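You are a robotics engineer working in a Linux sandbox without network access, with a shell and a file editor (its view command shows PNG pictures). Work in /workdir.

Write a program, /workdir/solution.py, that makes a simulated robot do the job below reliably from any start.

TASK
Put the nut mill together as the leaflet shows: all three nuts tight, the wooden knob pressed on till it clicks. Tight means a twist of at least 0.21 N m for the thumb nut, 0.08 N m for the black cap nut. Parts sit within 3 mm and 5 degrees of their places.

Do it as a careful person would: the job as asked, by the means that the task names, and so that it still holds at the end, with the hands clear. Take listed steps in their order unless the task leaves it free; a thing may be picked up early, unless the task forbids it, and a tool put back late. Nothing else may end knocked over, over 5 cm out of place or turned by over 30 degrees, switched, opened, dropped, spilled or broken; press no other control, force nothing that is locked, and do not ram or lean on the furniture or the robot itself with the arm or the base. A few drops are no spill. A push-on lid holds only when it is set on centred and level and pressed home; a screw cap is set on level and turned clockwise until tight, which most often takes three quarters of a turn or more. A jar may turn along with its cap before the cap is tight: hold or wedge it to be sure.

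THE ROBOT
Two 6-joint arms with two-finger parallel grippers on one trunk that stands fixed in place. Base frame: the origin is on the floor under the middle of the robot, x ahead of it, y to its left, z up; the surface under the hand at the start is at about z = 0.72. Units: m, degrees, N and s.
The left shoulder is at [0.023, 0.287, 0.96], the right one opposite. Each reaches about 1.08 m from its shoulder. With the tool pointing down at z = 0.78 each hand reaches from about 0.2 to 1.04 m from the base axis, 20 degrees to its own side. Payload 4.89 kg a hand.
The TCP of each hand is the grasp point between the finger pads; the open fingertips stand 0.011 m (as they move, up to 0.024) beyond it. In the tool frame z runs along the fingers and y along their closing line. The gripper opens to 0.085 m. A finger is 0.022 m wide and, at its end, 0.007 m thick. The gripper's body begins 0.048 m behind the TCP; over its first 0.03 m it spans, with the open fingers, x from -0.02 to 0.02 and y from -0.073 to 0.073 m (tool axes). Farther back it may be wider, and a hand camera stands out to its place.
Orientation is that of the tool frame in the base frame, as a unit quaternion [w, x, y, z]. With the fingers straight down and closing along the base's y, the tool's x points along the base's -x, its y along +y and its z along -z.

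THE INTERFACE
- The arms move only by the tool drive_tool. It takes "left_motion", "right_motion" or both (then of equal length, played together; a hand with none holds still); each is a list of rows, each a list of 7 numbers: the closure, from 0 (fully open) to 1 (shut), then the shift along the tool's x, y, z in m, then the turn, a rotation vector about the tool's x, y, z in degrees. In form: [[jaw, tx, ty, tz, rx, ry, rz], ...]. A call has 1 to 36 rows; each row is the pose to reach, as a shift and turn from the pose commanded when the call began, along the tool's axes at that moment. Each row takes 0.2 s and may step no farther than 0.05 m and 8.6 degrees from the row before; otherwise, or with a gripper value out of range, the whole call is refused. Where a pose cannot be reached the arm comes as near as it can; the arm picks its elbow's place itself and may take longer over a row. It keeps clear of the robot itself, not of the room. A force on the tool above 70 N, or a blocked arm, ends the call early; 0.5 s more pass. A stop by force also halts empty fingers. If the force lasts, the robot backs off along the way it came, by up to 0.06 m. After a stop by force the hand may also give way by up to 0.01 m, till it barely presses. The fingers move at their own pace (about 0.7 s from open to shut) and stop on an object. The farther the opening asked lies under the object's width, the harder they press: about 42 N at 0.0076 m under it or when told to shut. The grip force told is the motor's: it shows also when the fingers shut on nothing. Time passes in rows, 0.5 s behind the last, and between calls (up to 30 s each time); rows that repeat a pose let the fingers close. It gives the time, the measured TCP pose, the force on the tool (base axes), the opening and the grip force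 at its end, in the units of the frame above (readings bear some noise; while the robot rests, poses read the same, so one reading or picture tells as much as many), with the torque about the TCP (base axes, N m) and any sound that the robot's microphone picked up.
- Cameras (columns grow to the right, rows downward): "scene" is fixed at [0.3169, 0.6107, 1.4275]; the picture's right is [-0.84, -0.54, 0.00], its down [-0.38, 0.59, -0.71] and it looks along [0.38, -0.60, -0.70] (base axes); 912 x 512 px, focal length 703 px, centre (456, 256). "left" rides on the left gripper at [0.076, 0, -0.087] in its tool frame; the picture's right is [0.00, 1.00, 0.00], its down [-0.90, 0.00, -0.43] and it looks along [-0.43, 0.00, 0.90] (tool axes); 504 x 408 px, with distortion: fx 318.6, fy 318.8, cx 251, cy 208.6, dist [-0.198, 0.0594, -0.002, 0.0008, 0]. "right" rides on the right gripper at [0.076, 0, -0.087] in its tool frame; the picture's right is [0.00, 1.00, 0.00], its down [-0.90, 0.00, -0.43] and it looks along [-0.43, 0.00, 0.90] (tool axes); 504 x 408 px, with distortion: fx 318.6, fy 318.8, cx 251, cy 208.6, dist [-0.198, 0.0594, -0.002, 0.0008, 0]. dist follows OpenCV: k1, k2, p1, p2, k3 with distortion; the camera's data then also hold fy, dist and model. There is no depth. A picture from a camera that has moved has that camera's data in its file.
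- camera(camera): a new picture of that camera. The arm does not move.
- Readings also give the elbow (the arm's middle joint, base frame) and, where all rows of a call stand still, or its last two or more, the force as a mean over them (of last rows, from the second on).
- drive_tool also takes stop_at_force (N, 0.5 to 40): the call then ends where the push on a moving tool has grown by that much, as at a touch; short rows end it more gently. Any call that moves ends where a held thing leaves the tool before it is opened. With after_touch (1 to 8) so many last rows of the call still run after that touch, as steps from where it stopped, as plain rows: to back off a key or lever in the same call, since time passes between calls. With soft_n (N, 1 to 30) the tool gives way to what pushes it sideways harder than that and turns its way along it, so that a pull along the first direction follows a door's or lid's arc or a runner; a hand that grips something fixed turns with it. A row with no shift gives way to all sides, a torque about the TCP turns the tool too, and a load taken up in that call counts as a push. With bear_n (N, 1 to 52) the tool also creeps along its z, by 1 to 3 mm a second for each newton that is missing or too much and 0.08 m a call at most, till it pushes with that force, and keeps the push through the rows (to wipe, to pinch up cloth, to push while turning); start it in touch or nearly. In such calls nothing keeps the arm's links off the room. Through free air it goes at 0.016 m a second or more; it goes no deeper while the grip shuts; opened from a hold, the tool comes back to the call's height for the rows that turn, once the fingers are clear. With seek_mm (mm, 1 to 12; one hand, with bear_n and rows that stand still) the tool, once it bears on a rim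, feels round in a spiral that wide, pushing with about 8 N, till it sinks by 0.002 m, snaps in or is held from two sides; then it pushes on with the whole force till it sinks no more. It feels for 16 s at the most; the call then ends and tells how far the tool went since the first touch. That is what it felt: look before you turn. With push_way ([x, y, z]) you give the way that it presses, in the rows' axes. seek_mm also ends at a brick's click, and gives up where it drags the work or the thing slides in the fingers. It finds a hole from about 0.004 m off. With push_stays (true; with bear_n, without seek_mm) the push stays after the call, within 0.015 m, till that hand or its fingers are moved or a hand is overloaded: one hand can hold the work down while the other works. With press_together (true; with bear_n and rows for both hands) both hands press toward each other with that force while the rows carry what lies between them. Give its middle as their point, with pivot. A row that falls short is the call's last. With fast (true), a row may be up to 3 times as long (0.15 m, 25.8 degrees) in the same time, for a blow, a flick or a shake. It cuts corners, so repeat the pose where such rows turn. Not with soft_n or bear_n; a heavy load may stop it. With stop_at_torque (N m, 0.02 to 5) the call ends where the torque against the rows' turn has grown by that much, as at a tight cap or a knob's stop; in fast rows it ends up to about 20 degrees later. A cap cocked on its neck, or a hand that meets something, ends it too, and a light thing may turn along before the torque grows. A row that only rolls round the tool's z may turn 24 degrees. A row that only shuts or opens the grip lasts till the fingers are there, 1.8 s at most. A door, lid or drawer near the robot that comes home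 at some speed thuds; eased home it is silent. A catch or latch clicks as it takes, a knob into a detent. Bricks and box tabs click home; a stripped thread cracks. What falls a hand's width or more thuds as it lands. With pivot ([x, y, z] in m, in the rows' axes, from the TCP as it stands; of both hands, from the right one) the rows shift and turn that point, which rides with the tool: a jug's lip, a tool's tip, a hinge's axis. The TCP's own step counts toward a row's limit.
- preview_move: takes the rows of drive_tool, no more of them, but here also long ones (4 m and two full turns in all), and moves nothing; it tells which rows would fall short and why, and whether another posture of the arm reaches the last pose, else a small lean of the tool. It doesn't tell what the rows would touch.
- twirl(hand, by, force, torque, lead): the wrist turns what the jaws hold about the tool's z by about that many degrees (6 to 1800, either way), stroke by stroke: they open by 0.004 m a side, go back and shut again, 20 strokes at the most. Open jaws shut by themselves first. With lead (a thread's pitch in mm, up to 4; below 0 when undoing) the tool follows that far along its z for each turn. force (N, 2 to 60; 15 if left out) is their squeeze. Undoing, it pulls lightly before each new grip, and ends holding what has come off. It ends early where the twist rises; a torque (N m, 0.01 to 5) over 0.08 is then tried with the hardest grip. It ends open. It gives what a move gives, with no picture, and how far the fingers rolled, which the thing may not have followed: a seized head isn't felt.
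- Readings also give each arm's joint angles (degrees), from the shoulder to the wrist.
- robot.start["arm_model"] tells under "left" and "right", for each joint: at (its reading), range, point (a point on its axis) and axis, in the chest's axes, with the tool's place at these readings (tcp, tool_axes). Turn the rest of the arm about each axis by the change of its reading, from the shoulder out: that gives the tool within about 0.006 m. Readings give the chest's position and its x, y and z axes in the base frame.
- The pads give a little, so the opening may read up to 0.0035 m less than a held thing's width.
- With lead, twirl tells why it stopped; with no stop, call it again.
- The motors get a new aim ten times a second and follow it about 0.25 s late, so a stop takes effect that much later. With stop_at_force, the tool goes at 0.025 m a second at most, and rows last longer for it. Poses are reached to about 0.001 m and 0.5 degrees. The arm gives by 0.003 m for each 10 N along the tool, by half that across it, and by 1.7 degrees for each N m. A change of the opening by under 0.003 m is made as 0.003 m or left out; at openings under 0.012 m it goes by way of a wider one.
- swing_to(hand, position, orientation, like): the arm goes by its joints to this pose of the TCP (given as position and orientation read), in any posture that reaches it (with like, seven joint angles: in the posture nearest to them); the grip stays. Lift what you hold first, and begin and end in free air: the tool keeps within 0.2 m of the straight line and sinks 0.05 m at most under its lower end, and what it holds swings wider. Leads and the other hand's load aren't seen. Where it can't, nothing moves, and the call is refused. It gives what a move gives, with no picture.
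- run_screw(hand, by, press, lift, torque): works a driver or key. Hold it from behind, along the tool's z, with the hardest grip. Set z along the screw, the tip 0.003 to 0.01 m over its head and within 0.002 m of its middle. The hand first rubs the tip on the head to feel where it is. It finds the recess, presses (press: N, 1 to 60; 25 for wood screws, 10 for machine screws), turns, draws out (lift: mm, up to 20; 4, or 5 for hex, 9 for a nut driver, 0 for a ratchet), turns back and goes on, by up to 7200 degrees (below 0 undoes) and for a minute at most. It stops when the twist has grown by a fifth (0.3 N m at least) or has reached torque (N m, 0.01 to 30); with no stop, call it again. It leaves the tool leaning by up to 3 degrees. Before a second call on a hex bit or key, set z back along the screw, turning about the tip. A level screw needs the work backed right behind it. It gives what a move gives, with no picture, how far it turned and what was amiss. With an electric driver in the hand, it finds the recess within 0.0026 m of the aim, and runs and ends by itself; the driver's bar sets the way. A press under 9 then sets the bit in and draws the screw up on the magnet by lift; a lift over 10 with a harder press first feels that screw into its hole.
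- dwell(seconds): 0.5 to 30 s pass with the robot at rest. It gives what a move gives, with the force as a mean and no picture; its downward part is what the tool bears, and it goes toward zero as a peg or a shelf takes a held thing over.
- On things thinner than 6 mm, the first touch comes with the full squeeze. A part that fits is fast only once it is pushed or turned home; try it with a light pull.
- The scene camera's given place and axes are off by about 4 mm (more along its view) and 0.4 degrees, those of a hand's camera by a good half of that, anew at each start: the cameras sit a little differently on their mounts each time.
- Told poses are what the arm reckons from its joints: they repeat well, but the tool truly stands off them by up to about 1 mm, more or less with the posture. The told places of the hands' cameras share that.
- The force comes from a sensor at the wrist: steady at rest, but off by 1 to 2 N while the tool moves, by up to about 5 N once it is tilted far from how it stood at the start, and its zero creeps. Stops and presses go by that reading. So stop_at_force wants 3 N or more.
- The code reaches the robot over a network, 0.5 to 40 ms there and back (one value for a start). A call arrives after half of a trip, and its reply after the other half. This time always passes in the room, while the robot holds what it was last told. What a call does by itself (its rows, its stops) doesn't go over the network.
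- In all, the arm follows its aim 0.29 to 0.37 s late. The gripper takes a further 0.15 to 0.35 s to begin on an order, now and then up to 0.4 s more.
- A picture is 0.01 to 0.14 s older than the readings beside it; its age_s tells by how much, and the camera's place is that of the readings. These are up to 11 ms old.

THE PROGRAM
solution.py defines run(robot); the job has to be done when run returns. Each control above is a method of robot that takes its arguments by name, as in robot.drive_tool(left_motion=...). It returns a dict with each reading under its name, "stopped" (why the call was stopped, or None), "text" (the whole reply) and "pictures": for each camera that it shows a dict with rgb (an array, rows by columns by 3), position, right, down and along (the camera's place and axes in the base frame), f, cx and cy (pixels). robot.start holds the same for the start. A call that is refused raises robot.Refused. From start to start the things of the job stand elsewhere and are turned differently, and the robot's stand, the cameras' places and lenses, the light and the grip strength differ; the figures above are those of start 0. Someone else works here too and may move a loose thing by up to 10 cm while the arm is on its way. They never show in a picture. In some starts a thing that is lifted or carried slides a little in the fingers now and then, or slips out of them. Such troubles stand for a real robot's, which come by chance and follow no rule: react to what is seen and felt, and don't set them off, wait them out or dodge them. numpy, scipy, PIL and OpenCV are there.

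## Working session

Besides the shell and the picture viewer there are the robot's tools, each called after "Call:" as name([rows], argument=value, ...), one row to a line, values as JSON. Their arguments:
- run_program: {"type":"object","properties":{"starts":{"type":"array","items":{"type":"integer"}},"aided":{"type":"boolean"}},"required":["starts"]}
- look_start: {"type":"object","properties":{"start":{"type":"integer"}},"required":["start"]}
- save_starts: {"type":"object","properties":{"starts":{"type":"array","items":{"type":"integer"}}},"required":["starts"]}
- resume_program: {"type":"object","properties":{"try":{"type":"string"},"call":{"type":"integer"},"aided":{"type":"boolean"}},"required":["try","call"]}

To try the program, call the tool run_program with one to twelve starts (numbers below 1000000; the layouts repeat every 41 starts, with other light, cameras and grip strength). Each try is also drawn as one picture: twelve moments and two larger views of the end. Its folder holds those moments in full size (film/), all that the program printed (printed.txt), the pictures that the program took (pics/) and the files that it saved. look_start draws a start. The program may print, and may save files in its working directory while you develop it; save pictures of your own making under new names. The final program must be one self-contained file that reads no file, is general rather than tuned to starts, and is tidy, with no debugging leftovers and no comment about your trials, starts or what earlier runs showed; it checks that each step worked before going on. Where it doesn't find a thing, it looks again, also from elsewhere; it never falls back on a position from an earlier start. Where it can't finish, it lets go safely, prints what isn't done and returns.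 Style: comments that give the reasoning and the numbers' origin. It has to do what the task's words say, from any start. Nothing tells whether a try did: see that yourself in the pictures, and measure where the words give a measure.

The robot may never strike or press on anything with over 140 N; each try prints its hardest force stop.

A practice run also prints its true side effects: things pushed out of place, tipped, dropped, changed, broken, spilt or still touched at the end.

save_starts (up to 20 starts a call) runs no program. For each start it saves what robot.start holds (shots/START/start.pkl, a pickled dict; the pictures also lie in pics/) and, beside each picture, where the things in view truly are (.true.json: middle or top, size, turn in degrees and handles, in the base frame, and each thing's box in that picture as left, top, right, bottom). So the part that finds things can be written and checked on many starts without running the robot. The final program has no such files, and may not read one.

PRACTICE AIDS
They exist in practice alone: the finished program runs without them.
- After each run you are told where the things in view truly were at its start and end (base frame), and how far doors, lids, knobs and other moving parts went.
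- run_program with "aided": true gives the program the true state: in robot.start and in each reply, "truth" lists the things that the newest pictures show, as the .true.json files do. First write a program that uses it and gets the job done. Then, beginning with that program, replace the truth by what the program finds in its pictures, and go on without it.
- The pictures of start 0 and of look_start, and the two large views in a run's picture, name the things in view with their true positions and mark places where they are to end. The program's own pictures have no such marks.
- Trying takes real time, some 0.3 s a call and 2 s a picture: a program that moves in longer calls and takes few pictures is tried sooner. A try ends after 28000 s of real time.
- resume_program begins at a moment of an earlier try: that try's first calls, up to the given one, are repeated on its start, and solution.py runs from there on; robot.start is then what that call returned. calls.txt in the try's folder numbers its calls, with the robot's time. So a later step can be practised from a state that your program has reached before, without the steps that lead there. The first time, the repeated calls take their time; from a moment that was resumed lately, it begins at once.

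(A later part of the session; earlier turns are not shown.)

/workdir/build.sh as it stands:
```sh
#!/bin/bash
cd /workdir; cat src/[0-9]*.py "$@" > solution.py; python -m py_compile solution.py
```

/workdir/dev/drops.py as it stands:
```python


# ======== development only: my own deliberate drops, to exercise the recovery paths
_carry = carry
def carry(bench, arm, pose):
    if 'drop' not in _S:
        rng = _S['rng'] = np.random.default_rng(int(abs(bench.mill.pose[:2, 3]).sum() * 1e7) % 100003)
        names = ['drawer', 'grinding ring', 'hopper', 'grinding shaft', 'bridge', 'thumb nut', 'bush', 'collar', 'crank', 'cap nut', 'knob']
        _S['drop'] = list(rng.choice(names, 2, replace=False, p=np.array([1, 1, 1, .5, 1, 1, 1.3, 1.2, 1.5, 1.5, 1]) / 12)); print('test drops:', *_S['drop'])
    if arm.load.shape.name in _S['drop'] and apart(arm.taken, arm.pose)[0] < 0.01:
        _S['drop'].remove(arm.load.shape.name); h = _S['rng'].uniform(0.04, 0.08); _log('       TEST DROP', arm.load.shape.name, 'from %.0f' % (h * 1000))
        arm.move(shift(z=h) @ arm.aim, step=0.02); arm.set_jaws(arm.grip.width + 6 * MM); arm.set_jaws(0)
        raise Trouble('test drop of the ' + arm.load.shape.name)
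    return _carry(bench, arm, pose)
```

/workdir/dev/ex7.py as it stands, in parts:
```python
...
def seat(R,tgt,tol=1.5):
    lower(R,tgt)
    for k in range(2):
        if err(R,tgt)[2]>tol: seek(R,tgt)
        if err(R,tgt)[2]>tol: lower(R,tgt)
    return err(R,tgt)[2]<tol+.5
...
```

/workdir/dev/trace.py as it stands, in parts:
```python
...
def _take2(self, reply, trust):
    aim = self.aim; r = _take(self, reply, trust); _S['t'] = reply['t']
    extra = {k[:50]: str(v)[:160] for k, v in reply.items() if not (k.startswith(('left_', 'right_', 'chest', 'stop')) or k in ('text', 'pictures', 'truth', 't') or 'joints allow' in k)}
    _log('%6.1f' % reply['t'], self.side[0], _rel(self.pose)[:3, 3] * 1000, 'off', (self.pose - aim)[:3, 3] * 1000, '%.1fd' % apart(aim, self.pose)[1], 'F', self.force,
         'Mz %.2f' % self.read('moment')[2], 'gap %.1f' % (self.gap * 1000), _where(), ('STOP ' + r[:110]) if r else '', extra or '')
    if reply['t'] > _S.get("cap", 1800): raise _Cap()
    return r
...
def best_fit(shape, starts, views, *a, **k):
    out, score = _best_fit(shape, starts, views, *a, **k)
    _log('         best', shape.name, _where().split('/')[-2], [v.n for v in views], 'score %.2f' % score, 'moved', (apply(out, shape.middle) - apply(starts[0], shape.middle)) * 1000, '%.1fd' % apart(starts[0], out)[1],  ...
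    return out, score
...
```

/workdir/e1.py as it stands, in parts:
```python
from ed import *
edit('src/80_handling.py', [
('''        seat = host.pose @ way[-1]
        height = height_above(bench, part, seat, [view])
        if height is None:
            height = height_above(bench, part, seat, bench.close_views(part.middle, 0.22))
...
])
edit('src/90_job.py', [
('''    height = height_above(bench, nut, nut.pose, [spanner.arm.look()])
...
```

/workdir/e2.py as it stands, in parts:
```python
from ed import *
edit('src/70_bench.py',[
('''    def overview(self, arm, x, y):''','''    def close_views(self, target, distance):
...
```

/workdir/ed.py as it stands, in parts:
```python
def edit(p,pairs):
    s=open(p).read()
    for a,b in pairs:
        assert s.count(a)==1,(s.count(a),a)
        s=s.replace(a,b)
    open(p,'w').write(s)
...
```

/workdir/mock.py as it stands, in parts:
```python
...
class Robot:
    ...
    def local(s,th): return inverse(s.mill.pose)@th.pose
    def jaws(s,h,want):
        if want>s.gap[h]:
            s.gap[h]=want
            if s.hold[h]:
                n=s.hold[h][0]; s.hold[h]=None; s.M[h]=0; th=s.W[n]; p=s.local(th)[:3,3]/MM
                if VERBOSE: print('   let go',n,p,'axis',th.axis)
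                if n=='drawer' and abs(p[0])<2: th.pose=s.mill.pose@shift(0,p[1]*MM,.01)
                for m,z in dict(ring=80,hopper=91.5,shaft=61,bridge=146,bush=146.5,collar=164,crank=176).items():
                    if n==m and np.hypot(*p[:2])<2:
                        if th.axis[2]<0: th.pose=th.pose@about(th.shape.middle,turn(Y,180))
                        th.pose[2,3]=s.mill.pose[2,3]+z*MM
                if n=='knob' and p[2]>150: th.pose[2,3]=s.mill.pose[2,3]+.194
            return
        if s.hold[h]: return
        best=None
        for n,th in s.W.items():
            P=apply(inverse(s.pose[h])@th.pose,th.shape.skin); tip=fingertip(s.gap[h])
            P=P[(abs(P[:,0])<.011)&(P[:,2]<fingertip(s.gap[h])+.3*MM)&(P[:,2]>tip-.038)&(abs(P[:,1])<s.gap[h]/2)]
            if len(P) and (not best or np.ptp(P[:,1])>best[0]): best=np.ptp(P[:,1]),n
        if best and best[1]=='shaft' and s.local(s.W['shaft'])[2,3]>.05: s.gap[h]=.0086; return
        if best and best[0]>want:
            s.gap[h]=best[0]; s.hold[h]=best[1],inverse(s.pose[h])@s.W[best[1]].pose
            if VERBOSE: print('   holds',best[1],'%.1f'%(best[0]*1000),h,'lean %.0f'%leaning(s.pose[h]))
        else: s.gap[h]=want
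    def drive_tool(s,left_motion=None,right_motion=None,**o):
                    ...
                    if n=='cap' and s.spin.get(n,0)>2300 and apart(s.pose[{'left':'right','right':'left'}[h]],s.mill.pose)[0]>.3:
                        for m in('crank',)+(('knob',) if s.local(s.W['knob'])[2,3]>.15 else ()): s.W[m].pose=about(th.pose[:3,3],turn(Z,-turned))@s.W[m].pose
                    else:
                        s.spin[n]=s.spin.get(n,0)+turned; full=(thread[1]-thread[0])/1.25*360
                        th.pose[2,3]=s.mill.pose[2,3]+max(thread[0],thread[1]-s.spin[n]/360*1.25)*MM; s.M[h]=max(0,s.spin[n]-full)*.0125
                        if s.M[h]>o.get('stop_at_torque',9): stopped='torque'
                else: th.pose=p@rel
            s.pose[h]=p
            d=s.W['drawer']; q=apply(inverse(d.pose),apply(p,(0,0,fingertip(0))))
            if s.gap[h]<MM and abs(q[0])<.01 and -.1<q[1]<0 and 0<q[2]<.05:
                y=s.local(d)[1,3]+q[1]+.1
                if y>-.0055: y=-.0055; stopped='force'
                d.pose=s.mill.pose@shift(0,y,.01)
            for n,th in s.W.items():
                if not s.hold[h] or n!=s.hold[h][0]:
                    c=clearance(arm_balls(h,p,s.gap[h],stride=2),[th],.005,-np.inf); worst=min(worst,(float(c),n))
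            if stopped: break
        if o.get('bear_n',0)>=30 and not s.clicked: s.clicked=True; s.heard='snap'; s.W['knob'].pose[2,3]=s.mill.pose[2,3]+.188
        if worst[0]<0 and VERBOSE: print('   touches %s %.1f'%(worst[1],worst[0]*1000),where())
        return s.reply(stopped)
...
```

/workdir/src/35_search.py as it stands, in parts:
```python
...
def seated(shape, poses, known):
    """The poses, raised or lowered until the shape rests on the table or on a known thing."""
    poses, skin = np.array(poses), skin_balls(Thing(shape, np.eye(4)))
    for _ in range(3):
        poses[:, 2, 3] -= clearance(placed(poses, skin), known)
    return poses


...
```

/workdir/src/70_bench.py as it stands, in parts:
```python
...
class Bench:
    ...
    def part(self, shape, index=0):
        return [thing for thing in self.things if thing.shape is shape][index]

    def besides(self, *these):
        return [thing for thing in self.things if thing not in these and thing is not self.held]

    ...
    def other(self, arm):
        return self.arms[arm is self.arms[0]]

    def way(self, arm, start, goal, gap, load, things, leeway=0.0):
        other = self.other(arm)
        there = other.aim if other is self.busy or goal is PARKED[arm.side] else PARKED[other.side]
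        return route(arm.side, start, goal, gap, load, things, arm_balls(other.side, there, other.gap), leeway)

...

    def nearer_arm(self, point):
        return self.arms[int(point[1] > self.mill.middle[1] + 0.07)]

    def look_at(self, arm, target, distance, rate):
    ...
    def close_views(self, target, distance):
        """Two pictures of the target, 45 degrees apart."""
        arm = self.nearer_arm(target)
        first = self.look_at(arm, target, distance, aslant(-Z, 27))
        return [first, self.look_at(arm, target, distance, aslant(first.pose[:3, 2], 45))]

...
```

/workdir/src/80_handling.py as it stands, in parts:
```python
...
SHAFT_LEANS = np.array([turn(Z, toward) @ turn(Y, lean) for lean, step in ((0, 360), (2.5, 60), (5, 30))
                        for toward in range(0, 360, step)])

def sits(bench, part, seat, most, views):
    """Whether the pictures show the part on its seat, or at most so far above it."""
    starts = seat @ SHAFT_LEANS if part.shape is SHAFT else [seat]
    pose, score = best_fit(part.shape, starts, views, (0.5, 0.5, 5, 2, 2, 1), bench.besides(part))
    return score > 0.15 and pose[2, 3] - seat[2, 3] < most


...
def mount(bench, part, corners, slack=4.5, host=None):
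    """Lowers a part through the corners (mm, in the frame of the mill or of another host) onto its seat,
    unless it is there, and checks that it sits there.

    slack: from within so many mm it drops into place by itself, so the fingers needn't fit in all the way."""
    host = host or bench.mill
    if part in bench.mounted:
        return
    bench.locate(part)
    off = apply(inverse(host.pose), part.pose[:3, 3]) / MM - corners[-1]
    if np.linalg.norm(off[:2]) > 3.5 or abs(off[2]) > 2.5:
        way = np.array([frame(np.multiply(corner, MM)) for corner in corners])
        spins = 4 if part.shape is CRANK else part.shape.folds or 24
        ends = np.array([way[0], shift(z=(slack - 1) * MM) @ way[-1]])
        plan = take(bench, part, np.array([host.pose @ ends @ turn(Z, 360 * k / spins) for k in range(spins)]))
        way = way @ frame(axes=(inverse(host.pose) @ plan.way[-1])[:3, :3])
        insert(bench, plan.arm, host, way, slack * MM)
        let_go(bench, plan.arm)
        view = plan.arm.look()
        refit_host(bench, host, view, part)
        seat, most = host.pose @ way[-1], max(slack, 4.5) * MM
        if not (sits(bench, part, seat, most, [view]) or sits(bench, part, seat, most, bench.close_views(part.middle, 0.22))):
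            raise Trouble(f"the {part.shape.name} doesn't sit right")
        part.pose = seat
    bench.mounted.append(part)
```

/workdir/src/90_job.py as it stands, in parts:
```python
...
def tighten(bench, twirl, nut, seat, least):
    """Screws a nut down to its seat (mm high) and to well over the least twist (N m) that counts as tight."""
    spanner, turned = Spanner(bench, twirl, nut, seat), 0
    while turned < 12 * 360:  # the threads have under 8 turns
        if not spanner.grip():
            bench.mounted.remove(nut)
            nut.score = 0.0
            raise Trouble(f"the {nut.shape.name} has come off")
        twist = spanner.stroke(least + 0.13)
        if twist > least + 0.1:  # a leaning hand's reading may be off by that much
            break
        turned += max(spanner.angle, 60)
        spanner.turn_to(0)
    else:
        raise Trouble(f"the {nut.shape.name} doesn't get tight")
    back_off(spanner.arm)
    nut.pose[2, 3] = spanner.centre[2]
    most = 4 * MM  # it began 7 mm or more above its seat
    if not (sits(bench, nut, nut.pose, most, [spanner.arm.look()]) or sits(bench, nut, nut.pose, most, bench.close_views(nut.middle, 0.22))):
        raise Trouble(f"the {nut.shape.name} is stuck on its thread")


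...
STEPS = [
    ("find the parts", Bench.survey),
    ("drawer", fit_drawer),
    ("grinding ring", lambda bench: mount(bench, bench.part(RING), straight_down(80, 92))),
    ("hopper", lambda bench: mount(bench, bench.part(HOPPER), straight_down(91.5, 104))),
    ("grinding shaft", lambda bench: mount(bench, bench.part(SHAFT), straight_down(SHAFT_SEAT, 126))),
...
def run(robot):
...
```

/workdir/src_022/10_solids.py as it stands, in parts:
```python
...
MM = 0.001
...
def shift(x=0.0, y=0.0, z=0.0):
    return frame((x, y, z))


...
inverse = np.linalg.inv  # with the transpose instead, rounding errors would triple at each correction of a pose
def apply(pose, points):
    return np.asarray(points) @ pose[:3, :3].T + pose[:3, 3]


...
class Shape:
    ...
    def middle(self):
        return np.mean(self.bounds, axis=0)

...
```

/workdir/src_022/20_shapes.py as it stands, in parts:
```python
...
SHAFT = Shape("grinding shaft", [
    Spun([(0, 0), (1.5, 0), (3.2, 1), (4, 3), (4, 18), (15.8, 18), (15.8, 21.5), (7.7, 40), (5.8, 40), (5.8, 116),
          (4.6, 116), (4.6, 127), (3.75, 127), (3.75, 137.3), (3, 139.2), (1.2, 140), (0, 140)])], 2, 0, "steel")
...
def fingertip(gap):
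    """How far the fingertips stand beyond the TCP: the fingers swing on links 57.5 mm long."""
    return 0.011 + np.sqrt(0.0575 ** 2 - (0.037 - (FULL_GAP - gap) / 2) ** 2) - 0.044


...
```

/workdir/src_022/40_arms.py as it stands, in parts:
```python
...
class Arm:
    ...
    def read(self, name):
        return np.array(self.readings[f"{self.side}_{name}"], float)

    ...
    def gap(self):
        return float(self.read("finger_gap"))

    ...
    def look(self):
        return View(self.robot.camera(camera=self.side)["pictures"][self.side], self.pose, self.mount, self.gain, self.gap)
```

```bash
cd /workdir
python - <<'EOF'
from ed import edit
edit('src/70_bench.py',[("""    def nearer_arm(self, point):
        return self.arms[int(point[1] > self.mill.middle[1] + 0.07)]
""","""    def nearer_arm(self, point):
        return self.other(self.busy) if self.busy else self.arms[int(point[1] > self.mill.middle[1] + 0.07)]
""")])
edit('src/90_job.py',[("""    most = 4 * MM  # it began 7 mm or more above its seat
    if not (sits(bench, nut, nut.pose, most, [spanner.arm.look()]) or sits(bench, nut, nut.pose, most, bench.close_views(nut.middle, 0.22))):
        raise""","""    if not seated(bench, nut, nut.pose, 4 * MM, spanner.arm.look()):  # it began 7 mm or more above its seat
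        raise""")])
edit('src/80_handling.py',[('''def sits(bench, part, seat, most, views):
    """Whether the pictures show the part on its seat, or at most so far above it."""
    starts = seat @ SHAFT_LEANS if part.shape is SHAFT else [seat]
    pose, score = best_fit(part.shape, starts, views, (0.5, 0.5, 5, 2, 2, 1), bench.besides(part))
    return score > 0.15 and pose[2, 3] - seat[2, 3] < most
''','''def seated(bench, part, seat, most, view):
    """Whether this picture, or else a second look from two sides, shows the part on its seat or at most so far above it."""
    def shown(views):
        starts = seat @ SHAFT_LEANS if part.shape is SHAFT else [seat]
        pose, score = best_fit(part.shape, starts, views, (0.5, 0.5, 5, 2, 2, 1), bench.besides(part))
        return score > 0.15 and pose[2, 3] - seat[2, 3] < most

    return shown([view]) or shown(bench.close_views(apply(seat, part.shape.middle), 0.22))
'''),("""        seat, most = host.pose @ way[-1], max(slack, 4.5) * MM
        if not (sits(bench, part, seat, most, [view]) or sits(bench, part, seat, most, bench.close_views(part.middle, 0.22))):
""","""        seat = host.pose @ way[-1]
        if not seated(bench, part, seat, max(slack, 4.5) * MM, view):
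""")])
edit('mock.py',[("""            d=s.W['drawer']; q=apply(inverse(d.pose),apply(p,(0,0,fingertip(0))))
            if s.gap[h]<MM and abs(q[0])<.01 and -.1<q[1]<0 and 0<q[2]<.05:
                y=s.local(d)[1,3]+q[1]+.1
                if y>-.0055: y=-.0055; stopped='force'
                d.pose=s.mill.pose@shift(0,y,.01)
""",""),("th.pose=s.mill.pose@shift(0,p[1]*MM,.01)","th.pose=s.mill.pose@shift(0,min(p[1],-5.5)*MM,.01)")])
EOF
(timeout 560 python mock.py 42 v > /tmp/m42.txt 2>&1 &) ; timeout 560 python mock.py 44 v > /tmp/m44.txt 2>&1; sleep 20; cat /tmp/m42.txt | cut -c1-170 | head -70
```

```text
#### start 42
== find the parts sim 81 cpu 5.4
   holds drawer 7.9 left lean 0
   let go drawer [ -0.    -47.801  11.45 ] axis [-0.002  0.005  1.   ]
   holds drawer 21.5 left lean 15
   let go drawer [ 0.  -3.5 11. ] axis [-0.002  0.005  1.   ]
== drawer sim 53 cpu 10.2
   holds ring 58.0 left lean 0
   touches mill -2.9 mount/insert/slide
   let go ring [ 0.  0. 78.] axis [-0.002  0.005  1.   ]
== grinding ring sim 44 cpu 8.6
   holds hopper 4.1 left lean 0
   let go hopper [ 0.001  0.    89.5  ] axis [-0.002  0.005  1.   ]
== hopper sim 33 cpu 6.1
   holds shaft 11.6 left lean 49
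   touches hopper -0.1 mount/insert/slide
   let go shaft [ 0.004 -0.002 58.999] axis [-0.002  0.005  1.   ]
   touches hopper -0.1 mount/let_go/set_jaws
== grinding shaft sim 37 cpu 12.2
   holds bridge 32.0 right lean 0
   let go bridge [ -0.001  -0.    144.   ] axis [-0.002  0.005  1.   ]
== bridge sim 41 cpu 5.9
   holds nut 29.3 right lean 0
   let go nut [ 62.993   0.002 159.   ] axis [-0.002  0.005  1.   ]
   holds nut 29.3 left lean 0
   let go nut [ 62.996   0.004 159.601] axis [-0.002  0.005  1.   ]
   holds nut 29.3 left lean 0
   let go nut [ 62.991   0.001 158.49 ] axis [-0.002  0.005  1.   ]
   holds nut 29.3 left lean 0
   let go nut [ 62.986  -0.001 157.379] axis [-0.002  0.005  1.   ]
   holds nut 29.3 left lean 0
   let go nut [ 62.981  -0.003 156.268] axis [-0.002  0.005  1.   ]
   holds nut 29.3 left lean 0
   let go nut [ 62.976  -0.005 155.156] axis [-0.002  0.005  1.   ]
   holds nut 29.3 left lean 0
   let go nut [ 62.971  -0.007 154.045] axis [-0.002  0.005  1.   ]
   holds nut 29.3 left lean 0
   let go nut [ 62.969  -0.007 153.712] axis [-0.002  0.005  1.   ]
== first thumb nut sim 127 cpu 7.3
   holds nut2 29.3 right lean 7
   let go nut2 [-62.997  -0.    159.   ] axis [-0.002  0.005  1.   ]
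   holds nut2 29.3 right lean 0
   let go nut2 [-62.991   0.002 160.181] axis [-0.002  0.005  1.   ]
   holds nut2 29.3 right lean 0
   let go nut2 [-62.997  -0.    159.07 ] axis [-0.002  0.005  1.   ]
   holds nut2 29.3 right lean 0
   let go nut2 [-63.002  -0.002 157.959] axis [-0.002  0.005  1.   ]
   holds nut2 29.3 right lean 0
   let go nut2 [-63.007  -0.004 156.848] axis [-0.002  0.005  1.   ]
   holds nut2 29.3 right lean 0
   let go nut2 [-63.012  -0.006 155.736] axis [-0.002  0.005  1.   ]
   holds nut2 29.3 right lean 0
   let go nut2 [-63.017  -0.008 154.625] axis [-0.002  0.005  1.   ]
   holds nut2 29.3 right lean 0
   let go nut2 [-63.019  -0.009 154.292] axis [-0.002  0.005  1.   ]
== second thumb nut sim 131 cpu 7.6
   holds bush 28.1 right lean 0
   touches bridge -3.1 fit_bush/mount/insert/slide
   let go bush [  0.014   0.012 144.501] axis [-0.002  0.005  1.   ]
   touches bridge -0.0 fit_bush/mount/let_go/set_jaws
== bush sim 35 cpu 5.8
   holds collar 23.3 right lean 33
   touches bush -0.3 mount/insert/slide
   let go collar [  0.     -0.004 162.   ] axis [-0.002  0.005  1.   ]
== collar sim 28 cpu 4.3
   touches shaft -0.1 fit_crank/square_shaft/set_jaws
   touches shaft -0.1 fit_crank/square_shaft
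   holds crank 25.1 right lean 0
   let go crank [  0.  -0. 174.] axis [-0.002  0.005  1.   ]
== crank sim 40 cpu 6.9
```

```bash
cd /workdir && tail -25 /tmp/m42.txt | cut -c1-150 | grep -v "holds\|let go"; tail -3 /tmp/m44.txt | cut -c1-150; grep -i "trouble\|error\|Traceback\|OUT OF\|ROW" /tmp/m4[24].txt | head
cat > t66.py <<'EOF'
import sys
src=open('/workdir/mock.py').read().split("if __name__")[0]
exec(src)
STEPS[2:]=[]
VERBOSE=True
ALL=sorted(int(f[16:-4]) for f in glob.glob('/workdir/v/found*.pkl'))
for start in ALL[int(sys.argv[1])::2]:
    print('####',start,flush=True); R=Robot(start)
    try: run(R)
    except Exception: traceback.print_exc(file=sys.stdout)
EOF
(timeout 500 python t66.py 0 > /tmp/a0.txt 2>&1 &); timeout 500 python t66.py 1 > /tmp/a1.txt 2>&1; sleep 15; cat /tmp/a0.txt /tmp/a1.txt | grep -v "let go\|find the parts\|put together" | cut -c1-130 | tr '\n' '|' | sed 's/####/\n/g; s/  */ /g'
```

```text
== cap nut sim 158 cpu 12.1
== crank turned for the knob sim 32 cpu 1.8
   touches knob -6.3 fit_knob
   touches knob -6.3 fit_knob/press
   touches knob -6.3 fit_knob/press
   touches knob -6.3 fit_knob/press
   touches knob -6.3 fit_knob/press
== knob sim 56 cpu 6.8
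== shaft centred sim 22 cpu 0.6
== crank as in the leaflet sim 4 cpu 0.3
The nut mill is put together.
sim 925 cpu 102 calls 392 pics 110 rss 150 ['101792', '48660', '0']
== crank as in the leaflet sim 4 cpu 0.2
The nut mill is put together.
sim 972 cpu 148 calls 388 pics 116 rss 154 ['106316', '48632', '0']

 41| holds drawer 7.9 left lean 0| holds drawer 21.5 left lean 15|== drawer sim 61 cpu 10.4|
 43| holds drawer 7.9 left lean 0| holds drawer 21.5 right lean 15|== drawer sim 55 cpu 4.2|
 45| holds drawer 7.9 left lean 0| holds drawer 21.5 left lean 15|== drawer sim 52 cpu 4.0|
 47| holds cap 29.0 right lean 0| touches rboard -1.0 fit_drawer/insert_drawer/clear_away/set_aside/set_aside/put_down| set aside cap nut True 7.1s| holds drawer 7.9 left lean 0| set aside drawer True 2.6s| holds drawer 4.0 right lean 0| few edge points mill body 0 fit_drawer/insert_drawer/insert/refit_host/refit_mill| touches mill -0.3 fit_drawer/insert_drawer/insert/slide| touches mill -0.3 fit_drawer/insert_drawer/let_go/set_jaws| touches mill -0.3 fit_drawer/insert_drawer/let_go/back_off| holds drawer 21.5 right lean 15|== drawer sim 130 cpu 33.7|
 49| holds drawer 7.9 left lean 0| holds drawer 21.5 left lean 15|== drawer sim 54 cpu 2.9|
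 51| holds drawer 7.9 left lean 0| holds drawer 21.5 left lean 15|== drawer sim 60 cpu 2.6|
 53| holds drawer 7.9 left lean 0| holds drawer 21.5 left lean 15|== drawer sim 57 cpu 3.0|
 55| holds drawer 7.9 left lean 0| holds drawer 21.5 left lean 15|== drawer sim 54 cpu 2.3|
 42| holds drawer 7.9 left lean 0| holds drawer 21.5 left lean 15|== drawer sim 53 cpu 9.8|
 44| holds drawer 7.9 left lean 15| set aside drawer True 8.0s| holds drawer 7.9 left lean 0| holds drawer 21.5 left lean 15|== drawer sim 88 cpu 15.1|
 46| holds drawer 7.9 left lean 0| holds drawer 21.5 left lean 15|== drawer sim 54 cpu 4.2|
 48| holds nut 29.3 right lean 0| set aside thumb nut True 7.1s| holds nut2 29.3 right lean 0| set aside thumb nut True 6.6s| holds drawer 7.9 right lean 0| holds drawer 21.5 right lean 15|== drawer sim 122 cpu 19.9|
 50| holds drawer 7.9 left lean 0| holds drawer 21.5 left lean 15|== drawer sim 55 cpu 3.7|
 52| holds bush 28.1 right lean 0| set aside bush True 6.4s| holds nut2 29.3 right lean 1| touches rboard -0.5 fit_drawer/insert_drawer/clear_away/set_aside/set_aside/put_down| set aside thumb nut True 3.1s| holds drawer 7.9 left lean 0| holds drawer 21.5 right lean 15|== drawer sim 124 cpu 14.6|
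 54| holds drawer 7.9 left lean 0| holds drawer 21.5 left lean 15|== drawer sim 54 cpu 2.3|
 63| holds knob 27.9 right lean 37| set aside knob True 5.5s| holds drawer 7.9 right lean 0| holds drawer 21.5 right lean 15|== drawer sim 105 cpu 9.7|
```

```bash
cd /workdir && sed -i 's/_S.get("cap", 1800)/_S.get("cap", 2000)/' dev/trace.py && ./build.sh dev/trace.py dev/drops.py && rm -rf src_023 && cp -r src src_023
```

```text
(no output)
```

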